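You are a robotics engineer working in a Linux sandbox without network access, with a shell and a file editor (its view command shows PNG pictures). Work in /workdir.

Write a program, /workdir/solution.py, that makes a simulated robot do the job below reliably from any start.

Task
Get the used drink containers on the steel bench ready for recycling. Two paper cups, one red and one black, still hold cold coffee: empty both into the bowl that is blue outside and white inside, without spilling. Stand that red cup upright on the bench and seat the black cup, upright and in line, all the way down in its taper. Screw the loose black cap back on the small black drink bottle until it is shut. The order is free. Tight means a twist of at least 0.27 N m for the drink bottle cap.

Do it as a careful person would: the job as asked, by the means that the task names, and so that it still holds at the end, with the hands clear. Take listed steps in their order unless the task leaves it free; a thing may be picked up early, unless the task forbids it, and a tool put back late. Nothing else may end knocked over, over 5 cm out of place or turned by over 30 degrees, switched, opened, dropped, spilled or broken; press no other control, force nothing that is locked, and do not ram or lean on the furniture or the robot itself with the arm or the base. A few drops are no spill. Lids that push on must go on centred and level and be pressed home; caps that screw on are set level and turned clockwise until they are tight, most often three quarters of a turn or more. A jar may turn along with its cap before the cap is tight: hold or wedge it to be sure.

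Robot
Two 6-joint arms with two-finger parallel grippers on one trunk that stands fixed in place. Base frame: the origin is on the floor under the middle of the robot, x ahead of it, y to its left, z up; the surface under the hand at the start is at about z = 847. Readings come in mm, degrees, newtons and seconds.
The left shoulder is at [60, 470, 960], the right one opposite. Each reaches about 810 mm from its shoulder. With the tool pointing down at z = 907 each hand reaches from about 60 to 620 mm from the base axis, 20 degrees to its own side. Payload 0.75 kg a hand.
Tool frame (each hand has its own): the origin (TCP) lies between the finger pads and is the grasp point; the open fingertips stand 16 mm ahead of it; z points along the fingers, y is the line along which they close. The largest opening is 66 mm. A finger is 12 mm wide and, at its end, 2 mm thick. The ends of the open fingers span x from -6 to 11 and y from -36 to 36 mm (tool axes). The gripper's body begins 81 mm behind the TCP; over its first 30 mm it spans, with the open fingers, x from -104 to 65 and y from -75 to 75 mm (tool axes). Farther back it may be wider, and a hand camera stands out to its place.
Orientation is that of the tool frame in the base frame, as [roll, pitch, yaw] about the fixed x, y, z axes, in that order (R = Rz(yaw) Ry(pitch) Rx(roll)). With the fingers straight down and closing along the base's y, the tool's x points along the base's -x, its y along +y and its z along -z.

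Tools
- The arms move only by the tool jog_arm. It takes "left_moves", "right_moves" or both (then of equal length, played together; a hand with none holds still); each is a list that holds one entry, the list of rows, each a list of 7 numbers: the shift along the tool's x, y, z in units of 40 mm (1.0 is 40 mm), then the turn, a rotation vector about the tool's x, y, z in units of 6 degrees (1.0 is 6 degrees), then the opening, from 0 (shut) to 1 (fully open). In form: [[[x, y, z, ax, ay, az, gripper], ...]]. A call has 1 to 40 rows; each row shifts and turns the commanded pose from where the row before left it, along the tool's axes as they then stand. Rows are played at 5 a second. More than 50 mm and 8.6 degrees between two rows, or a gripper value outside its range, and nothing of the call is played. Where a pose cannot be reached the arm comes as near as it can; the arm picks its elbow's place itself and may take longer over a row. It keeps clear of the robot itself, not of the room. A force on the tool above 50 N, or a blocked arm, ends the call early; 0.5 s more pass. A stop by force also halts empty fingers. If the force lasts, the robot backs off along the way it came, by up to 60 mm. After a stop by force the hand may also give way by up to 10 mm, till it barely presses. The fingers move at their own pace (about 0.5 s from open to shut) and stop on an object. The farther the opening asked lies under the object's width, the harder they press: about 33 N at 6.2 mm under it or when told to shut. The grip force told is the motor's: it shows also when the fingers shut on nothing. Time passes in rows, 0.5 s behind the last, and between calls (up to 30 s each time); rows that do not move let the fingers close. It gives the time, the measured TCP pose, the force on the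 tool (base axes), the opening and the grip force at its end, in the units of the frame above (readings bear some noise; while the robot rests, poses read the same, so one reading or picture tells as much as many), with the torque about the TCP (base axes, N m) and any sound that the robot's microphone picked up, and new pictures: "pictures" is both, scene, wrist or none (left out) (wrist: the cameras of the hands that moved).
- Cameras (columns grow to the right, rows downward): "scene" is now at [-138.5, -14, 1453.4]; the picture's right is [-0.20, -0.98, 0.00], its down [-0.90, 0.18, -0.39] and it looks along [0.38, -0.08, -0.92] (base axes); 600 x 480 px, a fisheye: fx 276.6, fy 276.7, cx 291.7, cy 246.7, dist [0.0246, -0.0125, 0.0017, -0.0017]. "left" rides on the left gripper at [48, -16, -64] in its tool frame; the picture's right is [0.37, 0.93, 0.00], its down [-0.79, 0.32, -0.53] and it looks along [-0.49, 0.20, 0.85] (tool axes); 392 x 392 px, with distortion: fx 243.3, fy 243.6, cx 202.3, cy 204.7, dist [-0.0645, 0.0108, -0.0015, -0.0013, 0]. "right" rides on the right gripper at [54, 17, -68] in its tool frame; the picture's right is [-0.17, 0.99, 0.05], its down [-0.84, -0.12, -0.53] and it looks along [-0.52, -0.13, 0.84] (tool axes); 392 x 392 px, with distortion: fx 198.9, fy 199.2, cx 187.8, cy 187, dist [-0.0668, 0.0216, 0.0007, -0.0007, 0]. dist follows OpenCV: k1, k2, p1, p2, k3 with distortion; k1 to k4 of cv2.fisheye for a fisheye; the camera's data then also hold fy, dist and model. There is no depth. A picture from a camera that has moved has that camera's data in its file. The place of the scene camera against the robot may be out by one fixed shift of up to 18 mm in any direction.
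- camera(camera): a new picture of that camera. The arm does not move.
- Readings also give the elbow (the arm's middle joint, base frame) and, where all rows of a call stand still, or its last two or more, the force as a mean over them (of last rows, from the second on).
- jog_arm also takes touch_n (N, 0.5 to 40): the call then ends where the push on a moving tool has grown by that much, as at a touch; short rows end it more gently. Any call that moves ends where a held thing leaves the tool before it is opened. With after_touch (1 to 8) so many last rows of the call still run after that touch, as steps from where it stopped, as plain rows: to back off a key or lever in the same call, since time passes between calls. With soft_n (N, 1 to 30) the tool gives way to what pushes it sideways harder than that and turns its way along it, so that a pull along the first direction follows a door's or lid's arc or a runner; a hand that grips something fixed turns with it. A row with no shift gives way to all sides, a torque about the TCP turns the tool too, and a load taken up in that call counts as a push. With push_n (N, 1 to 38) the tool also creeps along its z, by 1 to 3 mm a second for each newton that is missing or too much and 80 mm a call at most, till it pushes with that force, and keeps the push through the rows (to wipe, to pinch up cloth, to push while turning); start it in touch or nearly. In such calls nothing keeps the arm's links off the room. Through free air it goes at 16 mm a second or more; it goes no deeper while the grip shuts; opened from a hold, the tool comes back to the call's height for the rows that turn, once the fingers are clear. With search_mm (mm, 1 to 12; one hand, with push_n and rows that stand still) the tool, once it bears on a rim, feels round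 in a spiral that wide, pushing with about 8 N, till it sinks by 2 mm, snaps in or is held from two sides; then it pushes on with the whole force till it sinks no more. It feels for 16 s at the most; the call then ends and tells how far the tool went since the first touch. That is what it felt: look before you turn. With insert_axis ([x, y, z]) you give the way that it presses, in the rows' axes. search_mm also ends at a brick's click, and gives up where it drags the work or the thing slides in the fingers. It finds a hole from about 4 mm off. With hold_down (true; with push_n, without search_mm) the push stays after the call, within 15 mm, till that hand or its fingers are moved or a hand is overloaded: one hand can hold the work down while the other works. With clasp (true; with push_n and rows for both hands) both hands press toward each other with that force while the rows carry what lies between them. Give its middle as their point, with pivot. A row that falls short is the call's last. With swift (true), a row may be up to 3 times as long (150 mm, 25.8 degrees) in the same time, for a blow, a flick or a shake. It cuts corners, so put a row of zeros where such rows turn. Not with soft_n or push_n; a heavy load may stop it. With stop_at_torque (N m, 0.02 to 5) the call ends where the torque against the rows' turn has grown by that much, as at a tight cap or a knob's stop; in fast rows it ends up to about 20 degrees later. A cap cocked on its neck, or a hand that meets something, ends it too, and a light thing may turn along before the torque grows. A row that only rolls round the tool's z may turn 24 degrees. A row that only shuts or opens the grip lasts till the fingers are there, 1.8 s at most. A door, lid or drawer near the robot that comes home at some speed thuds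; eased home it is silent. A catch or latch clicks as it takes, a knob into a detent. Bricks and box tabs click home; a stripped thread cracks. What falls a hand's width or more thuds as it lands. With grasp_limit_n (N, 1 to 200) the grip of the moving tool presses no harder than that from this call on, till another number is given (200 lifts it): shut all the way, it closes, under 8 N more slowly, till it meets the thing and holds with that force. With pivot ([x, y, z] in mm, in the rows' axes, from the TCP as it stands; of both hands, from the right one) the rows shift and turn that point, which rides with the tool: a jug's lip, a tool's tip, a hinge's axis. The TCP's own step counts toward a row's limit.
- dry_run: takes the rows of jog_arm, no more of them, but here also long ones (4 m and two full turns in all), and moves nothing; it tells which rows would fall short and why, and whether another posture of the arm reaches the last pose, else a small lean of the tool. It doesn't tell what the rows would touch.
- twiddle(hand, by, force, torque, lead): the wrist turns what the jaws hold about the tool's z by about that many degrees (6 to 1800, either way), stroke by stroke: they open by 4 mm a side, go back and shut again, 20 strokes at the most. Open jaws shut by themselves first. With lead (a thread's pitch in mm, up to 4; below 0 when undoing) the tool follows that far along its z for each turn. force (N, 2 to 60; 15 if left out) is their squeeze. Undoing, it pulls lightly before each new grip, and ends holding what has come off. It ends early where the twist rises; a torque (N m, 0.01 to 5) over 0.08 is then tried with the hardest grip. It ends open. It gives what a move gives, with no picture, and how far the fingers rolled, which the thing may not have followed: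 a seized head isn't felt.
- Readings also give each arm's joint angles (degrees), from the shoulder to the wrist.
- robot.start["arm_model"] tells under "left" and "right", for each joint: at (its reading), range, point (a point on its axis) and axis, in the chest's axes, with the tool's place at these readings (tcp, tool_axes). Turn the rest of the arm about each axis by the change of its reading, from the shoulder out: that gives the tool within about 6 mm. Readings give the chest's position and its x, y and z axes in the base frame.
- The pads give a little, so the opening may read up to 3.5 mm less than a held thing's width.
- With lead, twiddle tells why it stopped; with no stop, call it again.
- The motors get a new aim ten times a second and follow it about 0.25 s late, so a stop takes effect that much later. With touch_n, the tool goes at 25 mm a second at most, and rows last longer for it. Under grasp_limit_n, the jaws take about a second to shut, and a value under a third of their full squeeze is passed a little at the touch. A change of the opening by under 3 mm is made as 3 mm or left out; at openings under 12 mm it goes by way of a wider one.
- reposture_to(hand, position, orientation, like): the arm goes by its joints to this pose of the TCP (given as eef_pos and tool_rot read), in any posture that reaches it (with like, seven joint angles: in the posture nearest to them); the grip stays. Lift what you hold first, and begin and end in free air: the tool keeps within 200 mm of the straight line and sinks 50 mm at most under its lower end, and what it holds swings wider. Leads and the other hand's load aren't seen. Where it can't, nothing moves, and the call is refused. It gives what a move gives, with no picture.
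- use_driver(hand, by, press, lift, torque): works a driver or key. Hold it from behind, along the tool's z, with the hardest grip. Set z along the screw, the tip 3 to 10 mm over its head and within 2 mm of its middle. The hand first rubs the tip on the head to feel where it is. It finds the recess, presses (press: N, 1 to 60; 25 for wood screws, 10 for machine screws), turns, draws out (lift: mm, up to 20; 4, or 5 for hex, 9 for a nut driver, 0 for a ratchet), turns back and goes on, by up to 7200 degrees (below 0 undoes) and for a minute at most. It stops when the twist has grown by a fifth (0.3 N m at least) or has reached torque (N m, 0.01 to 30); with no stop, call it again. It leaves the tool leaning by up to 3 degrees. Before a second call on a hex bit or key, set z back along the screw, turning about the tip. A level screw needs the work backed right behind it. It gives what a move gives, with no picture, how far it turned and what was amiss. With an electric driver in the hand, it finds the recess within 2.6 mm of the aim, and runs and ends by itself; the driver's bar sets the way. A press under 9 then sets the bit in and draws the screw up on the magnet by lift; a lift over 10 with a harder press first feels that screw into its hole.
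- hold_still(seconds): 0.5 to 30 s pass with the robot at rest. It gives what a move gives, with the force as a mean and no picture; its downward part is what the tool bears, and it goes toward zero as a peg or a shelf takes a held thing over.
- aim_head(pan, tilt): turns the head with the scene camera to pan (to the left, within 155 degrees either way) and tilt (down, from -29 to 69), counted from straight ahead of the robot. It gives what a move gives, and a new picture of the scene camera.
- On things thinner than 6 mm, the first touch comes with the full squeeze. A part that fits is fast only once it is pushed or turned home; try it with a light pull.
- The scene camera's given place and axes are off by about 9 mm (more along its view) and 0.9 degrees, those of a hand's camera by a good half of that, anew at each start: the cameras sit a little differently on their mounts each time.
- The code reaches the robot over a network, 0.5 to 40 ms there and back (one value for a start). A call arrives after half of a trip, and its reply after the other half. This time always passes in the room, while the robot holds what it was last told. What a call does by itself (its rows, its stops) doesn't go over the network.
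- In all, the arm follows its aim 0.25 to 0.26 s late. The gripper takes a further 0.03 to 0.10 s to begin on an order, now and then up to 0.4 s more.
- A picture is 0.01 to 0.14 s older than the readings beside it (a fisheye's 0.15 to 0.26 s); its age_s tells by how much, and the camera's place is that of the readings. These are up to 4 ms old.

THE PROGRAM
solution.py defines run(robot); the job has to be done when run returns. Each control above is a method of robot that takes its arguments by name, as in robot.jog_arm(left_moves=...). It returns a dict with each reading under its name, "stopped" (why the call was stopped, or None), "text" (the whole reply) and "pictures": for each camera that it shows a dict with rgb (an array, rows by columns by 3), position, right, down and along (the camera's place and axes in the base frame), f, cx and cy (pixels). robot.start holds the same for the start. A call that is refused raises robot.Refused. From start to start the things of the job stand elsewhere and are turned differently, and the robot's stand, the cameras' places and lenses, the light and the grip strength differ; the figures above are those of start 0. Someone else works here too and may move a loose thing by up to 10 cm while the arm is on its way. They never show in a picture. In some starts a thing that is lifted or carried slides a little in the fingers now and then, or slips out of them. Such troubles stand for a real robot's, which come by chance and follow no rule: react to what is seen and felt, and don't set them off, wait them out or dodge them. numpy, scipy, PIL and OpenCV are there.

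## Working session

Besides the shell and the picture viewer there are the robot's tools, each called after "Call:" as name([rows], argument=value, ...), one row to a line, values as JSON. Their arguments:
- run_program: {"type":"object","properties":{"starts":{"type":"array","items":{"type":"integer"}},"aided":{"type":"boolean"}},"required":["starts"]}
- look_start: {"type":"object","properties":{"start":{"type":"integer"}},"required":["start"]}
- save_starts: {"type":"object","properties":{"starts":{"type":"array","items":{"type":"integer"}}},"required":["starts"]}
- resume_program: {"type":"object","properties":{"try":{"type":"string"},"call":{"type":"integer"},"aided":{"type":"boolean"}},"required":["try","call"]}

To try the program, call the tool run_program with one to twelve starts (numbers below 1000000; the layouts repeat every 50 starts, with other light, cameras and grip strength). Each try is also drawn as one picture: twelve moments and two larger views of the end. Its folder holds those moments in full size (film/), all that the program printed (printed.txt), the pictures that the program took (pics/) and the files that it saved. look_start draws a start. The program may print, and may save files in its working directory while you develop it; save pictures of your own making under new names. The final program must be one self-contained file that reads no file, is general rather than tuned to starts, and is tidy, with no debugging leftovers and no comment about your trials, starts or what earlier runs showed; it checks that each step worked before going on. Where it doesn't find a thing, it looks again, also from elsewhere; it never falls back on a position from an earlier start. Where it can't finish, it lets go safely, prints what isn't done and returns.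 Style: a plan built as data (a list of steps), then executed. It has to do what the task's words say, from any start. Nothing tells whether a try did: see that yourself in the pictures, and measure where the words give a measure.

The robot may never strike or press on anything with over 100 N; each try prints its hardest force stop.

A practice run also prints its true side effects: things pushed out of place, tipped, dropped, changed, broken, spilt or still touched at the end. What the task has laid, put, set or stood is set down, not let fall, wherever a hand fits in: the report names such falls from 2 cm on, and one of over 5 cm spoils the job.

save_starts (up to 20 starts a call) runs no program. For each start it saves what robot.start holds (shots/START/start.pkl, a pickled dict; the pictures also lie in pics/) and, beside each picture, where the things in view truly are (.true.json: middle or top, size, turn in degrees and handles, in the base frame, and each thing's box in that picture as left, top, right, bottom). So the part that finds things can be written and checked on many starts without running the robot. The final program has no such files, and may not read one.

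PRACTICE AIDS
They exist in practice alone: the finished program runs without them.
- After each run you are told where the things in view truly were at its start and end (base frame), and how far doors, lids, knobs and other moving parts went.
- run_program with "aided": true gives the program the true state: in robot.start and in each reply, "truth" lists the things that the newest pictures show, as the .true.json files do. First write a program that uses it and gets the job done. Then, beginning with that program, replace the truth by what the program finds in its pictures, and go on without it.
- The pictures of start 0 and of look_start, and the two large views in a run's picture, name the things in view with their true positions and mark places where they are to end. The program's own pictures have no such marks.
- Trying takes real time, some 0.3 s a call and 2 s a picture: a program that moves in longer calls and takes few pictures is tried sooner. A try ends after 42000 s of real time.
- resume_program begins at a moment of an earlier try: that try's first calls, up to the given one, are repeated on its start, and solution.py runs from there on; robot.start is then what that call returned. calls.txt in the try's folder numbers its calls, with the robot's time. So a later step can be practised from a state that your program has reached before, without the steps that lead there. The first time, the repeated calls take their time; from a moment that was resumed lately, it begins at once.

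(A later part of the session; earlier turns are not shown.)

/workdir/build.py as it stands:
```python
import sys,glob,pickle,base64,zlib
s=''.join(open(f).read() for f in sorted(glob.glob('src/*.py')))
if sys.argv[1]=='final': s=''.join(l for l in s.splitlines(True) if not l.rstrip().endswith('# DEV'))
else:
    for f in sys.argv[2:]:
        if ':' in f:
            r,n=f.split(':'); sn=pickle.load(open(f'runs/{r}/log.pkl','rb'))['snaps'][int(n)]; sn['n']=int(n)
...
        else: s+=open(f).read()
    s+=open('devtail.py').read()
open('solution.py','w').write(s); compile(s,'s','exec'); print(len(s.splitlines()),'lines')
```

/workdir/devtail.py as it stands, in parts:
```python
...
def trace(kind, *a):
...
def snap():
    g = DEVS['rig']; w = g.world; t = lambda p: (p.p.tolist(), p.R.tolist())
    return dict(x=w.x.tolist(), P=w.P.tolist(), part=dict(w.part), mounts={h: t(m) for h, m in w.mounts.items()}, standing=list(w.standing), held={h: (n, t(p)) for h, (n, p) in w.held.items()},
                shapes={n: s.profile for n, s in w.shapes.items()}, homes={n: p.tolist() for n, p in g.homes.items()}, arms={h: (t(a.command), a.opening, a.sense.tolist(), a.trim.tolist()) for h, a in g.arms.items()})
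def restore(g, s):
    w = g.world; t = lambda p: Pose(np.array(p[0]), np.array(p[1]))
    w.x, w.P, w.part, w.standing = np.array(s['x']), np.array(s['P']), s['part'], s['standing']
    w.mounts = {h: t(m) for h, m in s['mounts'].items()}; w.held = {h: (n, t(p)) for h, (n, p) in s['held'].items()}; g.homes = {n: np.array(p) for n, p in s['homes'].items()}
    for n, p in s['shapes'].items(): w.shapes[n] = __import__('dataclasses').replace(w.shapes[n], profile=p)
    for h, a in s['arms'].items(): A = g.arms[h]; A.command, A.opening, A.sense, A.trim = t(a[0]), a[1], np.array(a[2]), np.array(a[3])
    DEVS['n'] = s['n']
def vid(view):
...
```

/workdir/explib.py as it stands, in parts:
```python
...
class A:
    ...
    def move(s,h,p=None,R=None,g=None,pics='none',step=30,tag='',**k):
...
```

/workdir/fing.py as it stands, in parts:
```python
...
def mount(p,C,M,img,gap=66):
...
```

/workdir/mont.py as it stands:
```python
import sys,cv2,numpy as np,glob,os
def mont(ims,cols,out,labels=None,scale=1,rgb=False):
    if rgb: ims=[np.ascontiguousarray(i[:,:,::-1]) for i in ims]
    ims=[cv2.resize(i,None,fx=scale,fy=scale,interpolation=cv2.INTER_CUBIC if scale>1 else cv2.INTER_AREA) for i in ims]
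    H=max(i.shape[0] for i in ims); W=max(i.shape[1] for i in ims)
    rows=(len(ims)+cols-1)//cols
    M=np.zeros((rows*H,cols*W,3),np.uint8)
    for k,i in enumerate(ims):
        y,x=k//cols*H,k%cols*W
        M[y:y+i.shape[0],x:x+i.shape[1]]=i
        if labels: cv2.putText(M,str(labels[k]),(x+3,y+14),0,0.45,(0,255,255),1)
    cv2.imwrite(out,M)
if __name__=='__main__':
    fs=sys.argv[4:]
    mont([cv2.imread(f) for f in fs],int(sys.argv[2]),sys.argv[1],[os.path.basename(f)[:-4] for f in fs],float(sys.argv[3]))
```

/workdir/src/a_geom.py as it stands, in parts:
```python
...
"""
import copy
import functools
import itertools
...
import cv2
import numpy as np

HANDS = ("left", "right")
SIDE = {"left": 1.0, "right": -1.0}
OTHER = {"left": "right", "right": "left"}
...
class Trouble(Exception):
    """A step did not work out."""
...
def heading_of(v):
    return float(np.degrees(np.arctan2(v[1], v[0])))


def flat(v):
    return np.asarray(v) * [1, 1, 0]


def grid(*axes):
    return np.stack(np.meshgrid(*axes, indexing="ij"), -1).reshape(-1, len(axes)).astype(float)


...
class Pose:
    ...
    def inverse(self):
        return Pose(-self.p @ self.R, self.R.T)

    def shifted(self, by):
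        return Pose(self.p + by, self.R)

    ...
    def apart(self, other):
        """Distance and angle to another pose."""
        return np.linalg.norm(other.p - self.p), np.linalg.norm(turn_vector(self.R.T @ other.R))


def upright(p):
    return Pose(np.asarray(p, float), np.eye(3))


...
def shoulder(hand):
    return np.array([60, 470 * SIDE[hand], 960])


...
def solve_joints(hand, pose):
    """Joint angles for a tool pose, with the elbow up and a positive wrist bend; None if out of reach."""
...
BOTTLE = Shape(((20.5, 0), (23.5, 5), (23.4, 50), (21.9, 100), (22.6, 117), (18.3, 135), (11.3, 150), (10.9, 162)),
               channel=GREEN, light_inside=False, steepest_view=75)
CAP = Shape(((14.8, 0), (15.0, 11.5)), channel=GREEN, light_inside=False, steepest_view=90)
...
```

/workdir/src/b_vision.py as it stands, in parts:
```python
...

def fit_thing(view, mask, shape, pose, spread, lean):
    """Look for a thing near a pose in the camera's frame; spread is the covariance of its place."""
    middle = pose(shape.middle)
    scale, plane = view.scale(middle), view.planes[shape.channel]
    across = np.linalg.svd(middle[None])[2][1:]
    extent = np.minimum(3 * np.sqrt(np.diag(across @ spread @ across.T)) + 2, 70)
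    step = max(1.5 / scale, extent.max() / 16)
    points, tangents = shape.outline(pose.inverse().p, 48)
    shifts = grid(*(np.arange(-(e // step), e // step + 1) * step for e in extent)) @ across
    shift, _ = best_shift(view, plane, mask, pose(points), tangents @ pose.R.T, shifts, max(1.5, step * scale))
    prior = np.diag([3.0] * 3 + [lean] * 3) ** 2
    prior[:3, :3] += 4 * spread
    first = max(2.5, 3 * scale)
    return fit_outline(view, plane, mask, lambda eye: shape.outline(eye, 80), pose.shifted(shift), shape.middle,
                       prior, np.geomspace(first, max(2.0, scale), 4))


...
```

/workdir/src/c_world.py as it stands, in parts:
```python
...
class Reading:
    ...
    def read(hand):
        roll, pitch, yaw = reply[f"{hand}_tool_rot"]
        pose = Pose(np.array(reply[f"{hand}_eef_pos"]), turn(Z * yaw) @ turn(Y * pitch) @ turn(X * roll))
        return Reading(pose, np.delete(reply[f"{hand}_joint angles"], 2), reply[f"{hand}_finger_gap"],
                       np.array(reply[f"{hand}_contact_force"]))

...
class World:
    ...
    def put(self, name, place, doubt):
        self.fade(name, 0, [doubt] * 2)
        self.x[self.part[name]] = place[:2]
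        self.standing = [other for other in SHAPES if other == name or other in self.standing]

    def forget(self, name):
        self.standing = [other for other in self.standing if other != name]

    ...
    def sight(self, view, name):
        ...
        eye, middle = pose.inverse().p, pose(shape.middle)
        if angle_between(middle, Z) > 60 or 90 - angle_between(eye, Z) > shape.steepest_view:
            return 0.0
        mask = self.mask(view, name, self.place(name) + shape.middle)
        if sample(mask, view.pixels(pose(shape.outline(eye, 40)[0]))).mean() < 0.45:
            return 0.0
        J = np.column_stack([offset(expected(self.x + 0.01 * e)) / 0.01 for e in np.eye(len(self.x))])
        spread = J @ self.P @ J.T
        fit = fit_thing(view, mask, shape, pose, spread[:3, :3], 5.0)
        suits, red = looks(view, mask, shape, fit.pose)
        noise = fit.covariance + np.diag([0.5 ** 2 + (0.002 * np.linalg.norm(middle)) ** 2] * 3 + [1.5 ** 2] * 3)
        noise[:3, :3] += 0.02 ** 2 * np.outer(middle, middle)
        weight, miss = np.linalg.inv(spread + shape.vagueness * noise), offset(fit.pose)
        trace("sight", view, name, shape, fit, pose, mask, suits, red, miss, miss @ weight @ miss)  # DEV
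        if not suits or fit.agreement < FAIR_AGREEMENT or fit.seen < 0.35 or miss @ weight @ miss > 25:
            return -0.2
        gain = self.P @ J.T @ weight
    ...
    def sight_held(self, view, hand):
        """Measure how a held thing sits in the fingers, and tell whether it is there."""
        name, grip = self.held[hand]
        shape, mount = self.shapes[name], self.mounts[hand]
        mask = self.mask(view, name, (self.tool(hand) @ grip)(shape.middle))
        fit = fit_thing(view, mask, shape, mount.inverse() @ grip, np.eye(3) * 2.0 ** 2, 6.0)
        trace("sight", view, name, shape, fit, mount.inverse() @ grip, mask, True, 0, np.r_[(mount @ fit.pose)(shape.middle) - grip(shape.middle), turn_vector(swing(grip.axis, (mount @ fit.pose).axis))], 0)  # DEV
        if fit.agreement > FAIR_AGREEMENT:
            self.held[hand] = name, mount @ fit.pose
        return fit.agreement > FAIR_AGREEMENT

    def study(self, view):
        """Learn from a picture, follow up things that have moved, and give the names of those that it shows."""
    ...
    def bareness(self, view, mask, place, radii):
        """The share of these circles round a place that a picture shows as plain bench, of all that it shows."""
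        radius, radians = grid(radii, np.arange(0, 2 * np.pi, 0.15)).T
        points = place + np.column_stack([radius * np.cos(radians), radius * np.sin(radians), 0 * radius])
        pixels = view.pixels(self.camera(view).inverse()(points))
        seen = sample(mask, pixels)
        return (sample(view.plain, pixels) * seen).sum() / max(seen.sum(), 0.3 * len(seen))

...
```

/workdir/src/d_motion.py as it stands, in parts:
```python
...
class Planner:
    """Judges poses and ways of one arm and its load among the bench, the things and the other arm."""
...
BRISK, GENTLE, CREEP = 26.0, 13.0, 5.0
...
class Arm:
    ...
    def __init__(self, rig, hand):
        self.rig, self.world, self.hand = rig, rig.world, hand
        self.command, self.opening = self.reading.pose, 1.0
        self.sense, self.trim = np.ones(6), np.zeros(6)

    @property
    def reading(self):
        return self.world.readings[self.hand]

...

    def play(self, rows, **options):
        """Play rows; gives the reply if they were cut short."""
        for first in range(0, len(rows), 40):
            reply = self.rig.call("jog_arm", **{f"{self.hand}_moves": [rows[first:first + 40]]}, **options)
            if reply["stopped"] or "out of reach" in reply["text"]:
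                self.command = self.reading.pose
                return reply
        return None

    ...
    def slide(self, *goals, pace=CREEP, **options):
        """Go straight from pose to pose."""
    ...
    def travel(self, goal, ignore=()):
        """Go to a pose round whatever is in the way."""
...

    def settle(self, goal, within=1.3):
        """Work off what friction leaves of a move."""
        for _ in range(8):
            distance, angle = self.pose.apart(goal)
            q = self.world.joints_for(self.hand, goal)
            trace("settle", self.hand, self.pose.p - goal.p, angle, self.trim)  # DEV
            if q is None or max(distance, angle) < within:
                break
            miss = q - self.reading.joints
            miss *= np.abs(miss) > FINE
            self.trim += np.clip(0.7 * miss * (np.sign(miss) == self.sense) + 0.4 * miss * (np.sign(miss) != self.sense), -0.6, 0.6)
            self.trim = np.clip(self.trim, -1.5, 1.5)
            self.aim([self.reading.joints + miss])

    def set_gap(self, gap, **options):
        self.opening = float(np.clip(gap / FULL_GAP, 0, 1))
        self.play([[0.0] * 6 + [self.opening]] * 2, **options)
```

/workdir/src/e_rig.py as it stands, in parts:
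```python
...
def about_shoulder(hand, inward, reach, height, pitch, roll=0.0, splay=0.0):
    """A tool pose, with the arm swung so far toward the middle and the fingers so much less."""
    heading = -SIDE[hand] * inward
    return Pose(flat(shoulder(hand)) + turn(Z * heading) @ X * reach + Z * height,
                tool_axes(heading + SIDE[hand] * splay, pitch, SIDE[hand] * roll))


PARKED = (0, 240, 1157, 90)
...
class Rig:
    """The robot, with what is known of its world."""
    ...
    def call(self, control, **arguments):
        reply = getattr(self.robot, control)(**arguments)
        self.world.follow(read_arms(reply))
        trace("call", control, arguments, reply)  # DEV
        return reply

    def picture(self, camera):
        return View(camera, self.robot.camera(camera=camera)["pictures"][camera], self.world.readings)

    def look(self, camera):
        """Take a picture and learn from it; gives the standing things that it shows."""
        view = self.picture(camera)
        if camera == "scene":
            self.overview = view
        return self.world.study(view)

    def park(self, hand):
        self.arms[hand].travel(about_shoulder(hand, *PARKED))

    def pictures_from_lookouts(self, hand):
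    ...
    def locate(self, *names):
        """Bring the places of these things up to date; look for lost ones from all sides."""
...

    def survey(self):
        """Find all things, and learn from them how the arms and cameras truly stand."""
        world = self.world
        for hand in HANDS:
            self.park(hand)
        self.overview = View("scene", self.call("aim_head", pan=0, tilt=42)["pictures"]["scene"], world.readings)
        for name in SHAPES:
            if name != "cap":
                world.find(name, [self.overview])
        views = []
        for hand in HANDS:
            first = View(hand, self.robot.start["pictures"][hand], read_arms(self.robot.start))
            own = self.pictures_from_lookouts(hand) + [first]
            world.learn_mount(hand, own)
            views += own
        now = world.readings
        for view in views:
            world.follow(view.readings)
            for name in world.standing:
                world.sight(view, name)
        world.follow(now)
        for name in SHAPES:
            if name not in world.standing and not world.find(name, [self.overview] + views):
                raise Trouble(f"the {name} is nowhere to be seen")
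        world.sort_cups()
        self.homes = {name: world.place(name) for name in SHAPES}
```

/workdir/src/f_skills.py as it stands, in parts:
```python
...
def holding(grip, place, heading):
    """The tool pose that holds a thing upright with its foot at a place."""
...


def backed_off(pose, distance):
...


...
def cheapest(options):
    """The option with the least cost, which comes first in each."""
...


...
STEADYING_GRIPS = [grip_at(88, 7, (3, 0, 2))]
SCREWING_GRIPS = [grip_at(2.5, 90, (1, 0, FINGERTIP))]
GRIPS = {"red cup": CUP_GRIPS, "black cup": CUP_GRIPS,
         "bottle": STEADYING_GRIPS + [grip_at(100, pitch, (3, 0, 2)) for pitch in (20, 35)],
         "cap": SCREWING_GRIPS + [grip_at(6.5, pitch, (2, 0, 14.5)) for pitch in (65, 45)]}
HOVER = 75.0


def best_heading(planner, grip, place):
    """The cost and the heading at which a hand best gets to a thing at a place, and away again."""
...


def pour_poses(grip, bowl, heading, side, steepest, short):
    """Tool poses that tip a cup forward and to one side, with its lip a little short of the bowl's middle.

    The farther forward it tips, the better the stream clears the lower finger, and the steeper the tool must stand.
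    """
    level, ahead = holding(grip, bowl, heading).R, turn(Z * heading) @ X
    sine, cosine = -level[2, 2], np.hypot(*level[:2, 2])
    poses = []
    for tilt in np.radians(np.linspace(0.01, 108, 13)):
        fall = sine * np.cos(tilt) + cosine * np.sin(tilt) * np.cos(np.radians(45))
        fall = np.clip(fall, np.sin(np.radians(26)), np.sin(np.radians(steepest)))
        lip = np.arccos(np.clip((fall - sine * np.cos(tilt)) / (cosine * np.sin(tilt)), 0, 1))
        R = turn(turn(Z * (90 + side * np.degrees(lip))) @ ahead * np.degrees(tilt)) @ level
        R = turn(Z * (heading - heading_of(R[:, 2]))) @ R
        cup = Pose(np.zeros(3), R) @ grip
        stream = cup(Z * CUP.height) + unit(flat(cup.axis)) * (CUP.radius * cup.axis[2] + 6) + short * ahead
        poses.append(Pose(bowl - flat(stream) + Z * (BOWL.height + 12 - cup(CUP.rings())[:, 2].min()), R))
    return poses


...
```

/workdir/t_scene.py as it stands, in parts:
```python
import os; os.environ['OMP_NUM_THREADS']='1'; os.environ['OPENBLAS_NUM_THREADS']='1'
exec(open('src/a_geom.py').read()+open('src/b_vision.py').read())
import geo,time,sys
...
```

```bash
cd /workdir && python3 - <<'E'
s=open('src/b_vision.py').read()
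s=s.replace('''def fit_thing(view, mask, shape, pose, spread, lean):
    """Look for a thing near a pose in the camera's frame; spread is the covariance of its place."""
''','''def fit_thing(view, mask, shape, pose, spread, pinch=np.eye(3)):
    """Look for a thing near a pose in the camera's frame. spread is the covariance of its place; pinch deforms it."""
    def outline(eye, count=80):
        return [v @ pinch for v in shape.outline(np.linalg.solve(pinch, eye), count)]

''').replace("shape.outline(pose.inverse().p, 48)","outline(pose.inverse().p, 48)").replace("[lean] * 3","[5.0] * 3").replace('''lambda eye: shape.outline(eye, 80), pose.shifted(shift), shape.middle,
                       prior, np.geomspace''','''outline, pose.shifted(shift), shape.middle, prior,
                       np.geomspace''')
open('src/b_vision.py','w').write(s)
s=open('src/c_world.py').read()
s=s.replace("spread[:3, :3], 5.0)","spread[:3, :3])")
s=s.replace('''        fit = fit_thing(view, mask, shape, mount.inverse() @ grip, np.eye(3) * 2.0 ** 2, 6.0)
''','''        fits = [fit_thing(view, mask, shape, mount.inverse() @ grip, np.eye(3) * 2.5 ** 2,
                          np.eye(3) - give * np.outer(grip.R[1], grip.R[1])) for give in (0, 0.04, 0.08, 0.11, 0.14)]
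        fit = max(fits, key=lambda f: f.agreement)
        trace("gives", np.array([100 * f.agreement for f in fits]))  # DEV
''')
s=s.replace('''    def forget(self''','''    def loosen(self, name, doubt):
        """Allow for a thing having been nudged."""
        self.P[self.part[name], self.part[name]] += np.eye(2) * doubt ** 2

    def forget(self''')
open('src/c_world.py','w').write(s)
s=open('src/a_geom.py').read().replace("steepest_view=75","steepest_view=84")
open('src/a_geom.py','w').write(s)
s=open('src/d_motion.py').read()
s=s.replace('''        self.sense, self.trim = np.ones(6), np.zeros(6)
''','''        self.sense, self.trim = np.ones(6), np.zeros(6)
        self.engaged = None
''').replace('''    def play(self''','''    def reset_command(self):
        """Make the commanded pose a known one again. The arm must be in free air."""
        pose, like = self.reading.pose, solve_joints(self.hand, self.reading.pose)
        with contextlib.suppress(self.rig.robot.Refused):
            self.rig.call("reposture_to", hand=self.hand, position=pose.p.tolist(), like=np.insert(like, 2, 0).tolist(),
                          orientation=Rotation.from_matrix(pose.R).as_euler("xyz", degrees=True).tolist())
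            self.command, self.trim = pose, np.zeros(6)

    def play(self''')
open('src/d_motion.py','w').write(s)
s=open('src/a_geom.py').read().replace("import copy\n","import contextlib\nimport copy\n").replace("import numpy as np\n","import numpy as np\nfrom scipy.spatial.transform import Rotation\n")
open('src/a_geom.py','w').write(s)
s=open('src/e_rig.py').read()
s=s.replace('''        self.arms[hand].travel(about_shoulder(hand, *PARKED))
''','''        arm, parked = self.arms[hand], about_shoulder(hand, *PARKED)
        if arm.pose.apart(parked)[0] > 50:
            arm.travel(parked)
            arm.reset_command()
''')
s=s.replace('''    def survey(self''','''    def free_spots(self, name):
        """Places on the plain bench, among those where the things were found, at which this one has room."""
        world, radius = self.world, self.world.shapes[name].radius
        area = cv2.convexHull(np.array([home[:2] for home in self.homes.values()], np.float32))
        mask = cv2.erode(world.mask(self.overview), np.ones((7, 7)))
        spots = [world.place(name)]
        for spot in grid(np.arange(250, 700, 20), np.arange(-340, 341, 20), [world.bench]):
            outside = -cv2.pointPolygonTest(area, spot[:2].tolist(), True)
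            plain = np.arange(3, np.clip(38 + outside, 32, 55), 4)
            if outside < 75 and world.bareness(self.overview, mask, spot, plain) > 0.97:
                spots.append(spot)
        return [spot for spot in spots if all(np.linalg.norm(spot - world.place(other)) > radius + 20 + world.shapes[other].radius
                                              for other in world.standing if other != name)]

    def survey(self''')
open('src/e_rig.py','w').write(s)
s=open('src/f_skills.py').read()
a=s.index("def pour_poses(")
pour=s[a:]
s=s[:a]+'''def reach_cost(world, hand, name, grip, place=None):
    return best_heading(Planner(world, hand, [name]), grip, world.place(name) if place is None else place)[0]


def close_on(rig, hand, name, grip):
    """Bring the fingers round a standing thing, looking at it on the way, and shut them."""
    world, arm, shape = rig.world, rig.arms[hand], rig.world.shapes[name]
    arm.set_gap(2 * shape.radius + 18)
    for _ in range(4):
        place = world.place(name)
        cost, heading = best_heading(Planner(world, hand, [name]), grip, place)
        if cost == np.inf:
            raise Trouble(f"the {hand} hand can't get at the {name}")
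        hover = backed_off(holding(grip, place, heading), HOVER)
        arm.travel(hover)
        for back in (HOVER / 2, 0, 0):
            world.loosen(name, 1.5)
            if name not in rig.look(hand) or np.linalg.norm(world.place(name) - place) > 15:
                break
            arm.engaged = name
            arm.move_to(backed_off(holding(grip, world.place(name), heading), back))
        else:
            seen = arm.pose.inverse() @ upright(world.place(name))
            arm.set_gap(0, grasp_limit_n=SQUEEZE[name])
            if abs(arm.reading.gap / shape.radius - 1.75) > 0.4:
                raise Trouble(f"the fingers missed the {name}")
            return seen.shifted(-Y * seen(shape.middle))
        arm.slide(hover, pace=GENTLE)
        arm.engaged = None
        rig.locate(name)
    raise Trouble(f"the {name} keeps evading the {hand} hand")


def take(rig, hand, name, grip):
    arm = rig.arms[hand]
    rig.world.held[hand] = name, close_on(rig, hand, name, grip)
    rig.world.forget(name)
    arm.slide(arm.pose.shifted(Z * 10))
    return check_grip(rig, hand)


def check_grip(rig, hand):
    """Look at what a hand holds, and past it; gives the thing's pose in the tool frame."""
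    view = rig.picture(hand)
    rig.world.sight_held(view, hand)
    rig.world.study(view)
    return rig.world.held[hand][1]


def lower_to_touch(arm, pose, most):
    """Sink from a pose until the arm no longer follows; tells whether it met something."""
    for depth in np.arange(4, most + 8, 3):
        arm.slide(pose.shifted(-Z * depth))
        trace("touch", depth, pose.p[2] - arm.pose.p[2])  # DEV
        if pose.p[2] - arm.pose.p[2] < depth - 4.5:
            arm.slide(arm.pose.shifted(-Z))
            return True
    return False


def let_go(rig, hand):
    arm = rig.arms[hand]
    name, arm.engaged = arm.engaged, None
    rig.world.held.pop(hand, None)
    arm.set_gap(2 * rig.world.shapes[name].radius + 18)
    arm.slide(backed_off(arm.pose, HOVER), pace=GENTLE)


def set_down(rig, hand, spot):
    world, arm = rig.world, rig.arms[hand]
    name, grip = world.held[hand]
    _, heading = best_heading(Planner(world, hand), grip, spot)
    arm.travel(holding(grip, spot + Z * 18, heading))
    grip = check_grip(rig, hand)
    above = holding(grip, flat(spot) + Z * (world.bench + 5), heading)
    if Planner(world, hand).cost(above) == np.inf:
        raise Trouble(f"there is no room to set down the {name}")
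    arm.move_to(above)
    if not lower_to_touch(arm, above, 14):
        raise Trouble(f"the {name} didn't meet the bench")
    world.put(name, (arm.pose @ grip).p, 4.0)
    let_go(rig, hand)
    if name not in rig.look(hand):
        raise Trouble(f"the {name} isn't standing where it was set down")


def shift_to(rig, name, cost_at):
    """See to it that a thing stands where cost_at is small; move it only if that is worth it."""
    world, options = rig.world, [(cost_at(rig.world.place(name)) - WORTH_A_MOVE, None, None, None)]
    if options[0][0] > 0:
        spots = sorted(((cost_at(spot) + np.linalg.norm(spot - world.place(name)) / 800, spot)
                        for spot in rig.free_spots(name)), key=lambda option: option[0])
        for hand, grip in itertools.product(HANDS, GRIPS[name]):
            taking = reach_cost(world, hand, name, grip)
            for cost, spot in spots:
                if cost + taking / 2 < cheapest(options)[0]:
                    options.append((cost + (taking + reach_cost(world, hand, name, grip, spot)) / 2, hand, grip, spot))
    cost, hand, grip, spot = cheapest(options)
    trace("shift", name, cost, hand, spot)  # DEV
    if cost == np.inf:
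        raise Trouble(f"the {name} can't be brought within reach")
    if hand:
        take(rig, hand, name, grip)
        set_down(rig, hand, spot)
        rig.park(hand)


# ---------------------------------------------------------------- the cups

'''+pour
s=s.replace("HOVER = 75.0\n",'SQUEEZE = {"red cup": 6, "black cup": 6, "bottle": 25, "cap": 12}\nHOVER = 75.0\nWORTH_A_MOVE = 1.5\n')
open('src/f_skills.py','w').write(s)
s=open('src/d_motion.py').read()
s=s.replace('''    def settle(self, goal, within=1.3):
        """Work off what friction leaves of a move."""
''','''    def move_to(self, goal, within=1.3):
        """Go straight to a pose near by, and work off what friction leaves of the move."""
        self.slide(goal)
''')
open('src/d_motion.py','w').write(s)
s=open('devtail.py').read().replace("a.trim.tolist())","a.trim.tolist(), a.engaged)").replace("np.array(a[3])\n","np.array(a[3]); A.engaged = a[4]\n")
open('devtail.py','w').write(s)
E
cat > src/g_bottle.py <<'E'


# ---------------------------------------------------------------- the bottle

def over_neck(hand, grip, bottle, height):
    """The tool pose that holds the cap's lower edge this high over the bottle's mouth."""
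    return holding(grip, bottle + Z * (BOTTLE.height + height), heading_of(bottle - shoulder(hand)))


def best_capper(world, bottle):
    """The cost of capping a bottle at this place, and the hand that would turn the cap."""
    def cost(hand):
        turning = Planner(world, hand, ["bottle"]).cost(*(over_neck(hand, SCREWING_GRIPS[0], bottle, h) for h in (-10, 28)))
        if turning == np.inf:
            return turning
        fetching = 0.8 * (np.linalg.norm(world.place("cap") - shoulder(hand)) > 620)
        return turning + fetching + reach_cost(world, OTHER[hand], "bottle", STEADYING_GRIPS[0], bottle)

    return cheapest((cost(hand), hand) for hand in HANDS)
E
cat > exp_tail.py <<'E'

def run(robot):
    rig=Rig(robot); w=rig.world; rig.survey(); trace('step','bottle')
    shift_to(rig,'bottle',lambda p: best_capper(w,p)[0]); rig.locate('cap')
    _,hand=best_capper(w,w.place('bottle')); arm=rig.arms[hand]; grip=SCREWING_GRIPS[0]
    shift_to(rig,'cap',lambda p: reach_cost(w,hand,'cap',grip,p)); trace('step','screw')
    grip=take(rig,hand,'cap',grip)
    arm.travel(over_neck(hand,grip,w.place('bottle'),28))
    close_on(rig,OTHER[hand],'bottle',STEADYING_GRIPS[0]); w.loosen('bottle',2); rig.look(OTHER[hand])
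    for z in (25,4):
        grip=check_grip(rig,hand)
        arm.move_to(over_neck(hand,grip,w.place('bottle'),z),1.0)
    check_grip(rig,hand); rig.picture(OTHER[hand]); trace('step','over',hand,(arm.pose@grip).p-w.place('bottle'))
E
python3 build.py dev exp_tail.py
```

```text
1251 lines
```

Call:
run_program(starts=[20,27], aided=true)

```text
start 20: the program ran to its end; ended at 144 s after 114 calls; force stops 0; side effects: litter bottle is still touched; litter bottle/cap is still touched; picture: runs/012_start20/film.png
truly, at the start (base frame, mm): used paper cup middle [352.0, -44.0, 885.0], turned -103.0 degrees; used bowl middle [517.0, 66.0, 890.0], turned 86.0 degrees; steel bench top top [627.0, 389.0, 856.0], turned -88.0 degrees; used paper cup middle [290.0, 156.0, 885.0], turned -92.0 degrees; empty drink bottle middle [504.0, -285.0, 937.0], turned 17.0 degrees; drink bottle cap middle [396.0, -214.0, 862.0], turned -147.0 degrees; used fork middle [456.0, 300.0, 867.0], turned -51.0 degrees
truly, at the end (base frame, mm): used paper cup middle [352.0, -44.0, 885.0], turned -103.0 degrees; used bowl middle [517.0, 66.0, 890.0], turned 86.0 degrees; steel bench top top [627.0, 389.0, 856.0], turned -88.0 degrees; used paper cup middle [290.0, 156.0, 885.0], turned -92.0 degrees; empty drink bottle middle [336.0, -146.0, 938.0], turned 45.0 degrees; drink bottle cap middle [334.0, -145.0, 1027.0], turned -27.0 degrees
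truly, parts that move: steel bench drawer slides from 0 (shut) to 605 (open) mm: 0 at the start, 0 to 0 on the way, 0 at the end

start 27: the program ran to its end; ended at 0 s after 0 calls; force stops 0; side effects: none; picture: runs/012_start27/film.png
truly, at the start (base frame, mm): used paper cup middle [321.0, 31.0, 875.0], turned -158.0 degrees; used bowl middle [476.0, 28.0, 880.0], turned -7.0 degrees; steel bench top top [635.0, 426.0, 846.0], turned -90.0 degrees; used paper cup middle [340.0, 132.0, 875.0], turned -178.0 degrees; empty drink bottle middle [452.0, -119.0, 927.0], turned 166.0 degrees; drink bottle cap middle [385.0, -168.0, 852.0], turned -129.0 degrees; used fork middle [461.0, 322.0, 857.0], turned -123.0 degrees; used teaspoon middle [548.0, 274.0, 853.0], turned -111.0 degrees
truly, at the end (base frame, mm): used paper cup middle [321.0, 31.0, 875.0], turned -158.0 degrees; used bowl middle [476.0, 28.0, 880.0], turned -7.0 degrees; steel bench top top [635.0, 426.0, 846.0], turned -90.0 degrees; used paper cup middle [340.0, 132.0, 875.0], turned -178.0 degrees; empty drink bottle middle [452.0, -119.0, 927.0], turned 166.0 degrees; drink bottle cap middle [385.0, -168.0, 852.0], turned -129.0 degrees; used fork middle [461.0, 322.0, 857.0], turned -123.0 degrees; used teaspoon middle [548.0, 274.0, 853.0], turned -111.0 degrees
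e('step','bottle')
                                 ~~~~~~~~~~^^
  File "solution.py", line 964, in survey
    self.park(hand)
    ~~~~~~~~~^^^^^^
  File "solution.py", line 924, in park
    arm.travel(parked)
    ~~~~~~~~~~^^^^^^^^
  File "solution.py", line 858, in travel
    raise Trouble(f"there is no free way for the {self.hand} arm")
<run_path>.Trouble: there is no free way for the left arm
```

```bash
cd /workdir; cat > show.sh <<'E'
#!/bin/bash
# show.sh RUNGLOB PATTERN
for R in runs/$1*; do echo "== $R"; grep -E "${2:-STEP|Trouble|Error|TEXT|shift}" $R/out.txt | sed 's/  */ /g' | cut -c1-${3:-150}; grep -E " c[0-9]+ t" $R/out.txt | tail -1 | cut -c1-30; done
E
chmod +x show.sh; ./show.sh 012 "STEP|Trouble|Error|TEXT|shift|touch|gives|limit"
```

```text
== runs/012_start20
STEP 19 bottle
 shift bottle 0.94 right [ 330.0 -140.0 853.8]
 c42 t58 w53/8 r 2r {'grasp_limit_n': 25} z958.4 F [-8.9 -9.0 0.5] gap 44.20 19.30 
 gives [44.9 60.4 76.5 80.0 80.4]
 gives [52.2 51.1 57.4 81.2 79.2]
 touch 4 3.46
 touch 7 5.99
 touch 10 8.81
 touch 13 9.32
 touch 16 9.43
 shift cap -0.96 None None
STEP 61 screw
 c75 t99 w95/9 r 2r {'grasp_limit_n': 12} z875.5 F [-5.0 -4.6 1.6] gap 29.80 9.70 
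 gives [81.5 77.6 80.0 75.4 63.8]
 c99 t135 w135/9 l 2r {'grasp_limit_n': 25} z934.2 F [ 2.3 -4.2 5.0] gap 43.80 19.40 
 gives [100.0 93.2 93.2 83.9 87.5]
 gives [97.5 97.6 89.1 90.0 85.7]
 gives [94.9 97.5 95.0 90.9 82.0]
STEP 114 over right [ -0.7 -0.5 166.1]
  c112 t144 w149/9  r 7r  z104
== runs/012_start27
 raise Trouble(f"there is no free way for the {self.hand} arm")
<run_path>.Trouble: there is no free way for the left arm
```

```bash
cd /workdir && ls && wc -l src/*.py exp_tail.py devtail.py build.py dev.py && cat build.py devtail.py exp_tail.py
```

```text
ba.py
build.py
dev.py
devtail.py
exp_tail.py
explib.py
fing.py
fing0.py
fing1.py
geo.py
mont.py
pics
runs
shots
show.sh
shp.py
shp2.py
shp3.py
shp4.py
shp5.py
solution.py
src
start0
summ.py
t_reach.py
t_scene.py
t_world.py
tmp
views.py
  235 src/a_geom.py
  208 src/b_vision.py
  236 src/c_world.py
  202 src/d_motion.py
  104 src/e_rig.py
  182 src/f_skills.py
   19 src/g_bottle.py
   13 exp_tail.py
   52 devtail.py
   12 build.py
   28 dev.py
 1291 total
import sys,glob,pickle,base64,zlib
s=''.join(open(f).read() for f in sorted(glob.glob('src/*.py')))
if sys.argv[1]=='final': s=''.join(l for l in s.splitlines(True) if not l.rstrip().endswith('# DEV'))
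else:
    for f in sys.argv[2:]:
        if ':' in f:
            r,n=f.split(':'); sn=pickle.load(open(f'runs/{r}/log.pkl','rb'))['snaps'][int(n)]; sn['n']=int(n)
            s+='\nRESUME=%r\n'%base64.b64encode(zlib.compress(pickle.dumps(sn)))
        elif f.isdigit(): s+='\nPLAN=PLAN[%s:]\n'%f
        else: s+=open(f).read()
    s+=open('devtail.py').read()
open('solution.py','w').write(s); compile(s,'s','exec'); print(len(s.splitlines()),'lines')


# ================================================================ development only
import pickle, traceback, time, base64, zlib
T0 = time.time()
np.set_printoptions(precision=1, suppress=True, linewidth=200, floatmode='fixed')
OUT = open('out.txt', 'w', buffering=1); DEVS = dict(n=0, views=[], truth=None, calls=[], snaps={})
def say(*a): print(*[f'{x:.2f}' if isinstance(x, (float, np.floating)) else x for x in a], file=OUT)
def trace(kind, *a):
    if kind == 'call':
        c, args, r = a; DEVS['n'] += 1
        h = args.get('hand') or ('left' if 'left_moves' in args else 'right')
        rows = args.get(h + '_moves', [[]])[0]
        text = [l for l in r['text'].split('\n') if l and not re.match(r'(clock|left_|right_|chest|head|left joints|right joints|truth)', l)]
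        say(f"  c{DEVS['n']} t{r['clock']:.0f} w{time.time() - T0:.0f}/{time.process_time():.0f} {c if c != 'jog_arm' else ''} {h[0]} {len(rows)}r", {k: v for k, v in args.items() if 'moves' not in k} or '',
            'z%.1f' % r[h + '_eef_pos'][2], 'F', np.array(r[h + '_contact_force']), 'gap', r[h + '_finger_gap'], r[h + '_finger_force'], r['stopped'] or '', ('TEXT ' + ' | '.join(text)) if text else '')
        DEVS['calls'].append((c, args, {k: v for k, v in r.items() if k != 'pictures'}))
        DEVS['snaps'][DEVS['n']] = snap()
    elif kind == 'sight':
        view, name, shape, fit, pose, mask, suits, red, miss, chi = a
        say(f'    sight v{vid(view)} {view.camera} {name} ag {fit.agreement:.2f} seen {fit.seen:.2f} chi {chi:.0f}', miss, '' if suits else 'UNSUITED', 'MISS' if not suits or chi > 25 or fit.agreement < FAIR_AGREEMENT else '')
        DEVS['views'][vid(view)][1].append((name, view.pixels(pose(shape.outline(pose.inverse().p, 60)[0])), view.pixels(fit.pose(shape.outline(fit.pose.inverse().p, 60)[0]))))
    elif kind == 'looks' or kind == 'candidate' and a[2] <= 0: pass
    elif kind == 'step': DEVS['snaps'][DEVS['n']] = snap(); say('STEP', DEVS['n'], *a)
    else: say('   ' if kind in ('settle', 'candidate') else '', kind, *a)
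def snap():
    g = DEVS['rig']; w = g.world; t = lambda p: (p.p.tolist(), p.R.tolist())
    return dict(x=w.x.tolist(), P=w.P.tolist(), part=dict(w.part), mounts={h: t(m) for h, m in w.mounts.items()}, standing=list(w.standing), held={h: (n, t(p)) for h, (n, p) in w.held.items()},
                shapes={n: s.profile for n, s in w.shapes.items()}, homes={n: p.tolist() for n, p in g.homes.items()}, arms={h: (t(a.command), a.opening, a.sense.tolist(), a.trim.tolist(), a.engaged) for h, a in g.arms.items()})
def restore(g, s):
    w = g.world; t = lambda p: Pose(np.array(p[0]), np.array(p[1]))
    w.x, w.P, w.part, w.standing = np.array(s['x']), np.array(s['P']), s['part'], s['standing']
    w.mounts = {h: t(m) for h, m in s['mounts'].items()}; w.held = {h: (n, t(p)) for h, (n, p) in s['held'].items()}; g.homes = {n: np.array(p) for n, p in s['homes'].items()}
    for n, p in s['shapes'].items(): w.shapes[n] = __import__('dataclasses').replace(w.shapes[n], profile=p)
    for h, a in s['arms'].items(): A = g.arms[h]; A.command, A.opening, A.sense, A.trim = t(a[0]), a[1], np.array(a[2]), np.array(a[3]); A.engaged = a[4]
    DEVS['n'] = s['n']
def vid(view):
    for i, v in enumerate(DEVS['views']):
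        if v[0] is view: return i
    DEVS['views'].append((view, [])); return len(DEVS['views']) - 1
_picture = Rig.picture
def _pic(self, camera):
    v = _picture(self, camera); DEVS['n'] += 1; say(f"  c{DEVS['n']} picture v{vid(v)} {camera}"); return v
Rig.picture = _pic
_init = Rig.__init__
def _ini(self, robot): _init(self, robot); DEVS['rig'] = self; 'RESUME' in globals() and restore(self, pickle.loads(zlib.decompress(base64.b64decode(RESUME))))
Rig.__init__ = _ini
_run = run
def run(robot):
    try: _run(robot)
    except Exception: say(traceback.format_exc()); print(traceback.format_exc()[-400:])
    finally: pickle.dump(dict(views=[(v.camera, v.data, {h: (r.pose.p, r.pose.R, r.joints, r.gap) for h, r in v.readings.items()}, o) for v, o in DEVS['views']], calls=DEVS['calls'], snaps=DEVS['snaps'], mounts={h: (m.p, m.R) for h, m in DEVS['rig'].world.mounts.items()}, x=DEVS['rig'].world.x), open('log.pkl', 'wb'))

def run(robot):
    rig=Rig(robot); w=rig.world; rig.survey(); trace('step','bottle')
    shift_to(rig,'bottle',lambda p: best_capper(w,p)[0]); rig.locate('cap')
    _,hand=best_capper(w,w.place('bottle')); arm=rig.arms[hand]; grip=SCREWING_GRIPS[0]
    shift_to(rig,'cap',lambda p: reach_cost(w,hand,'cap',grip,p)); trace('step','screw')
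    grip=take(rig,hand,'cap',grip)
    arm.travel(over_neck(hand,grip,w.place('bottle'),28))
    close_on(rig,OTHER[hand],'bottle',STEADYING_GRIPS[0]); w.loosen('bottle',2); rig.look(OTHER[hand])
    for z in (25,4):
        grip=check_grip(rig,hand)
        arm.move_to(over_neck(hand,grip,w.place('bottle'),z),1.0)
    check_grip(rig,hand); rig.picture(OTHER[hand]); trace('step','over',hand,(arm.pose@grip).p-w.place('bottle'))
```

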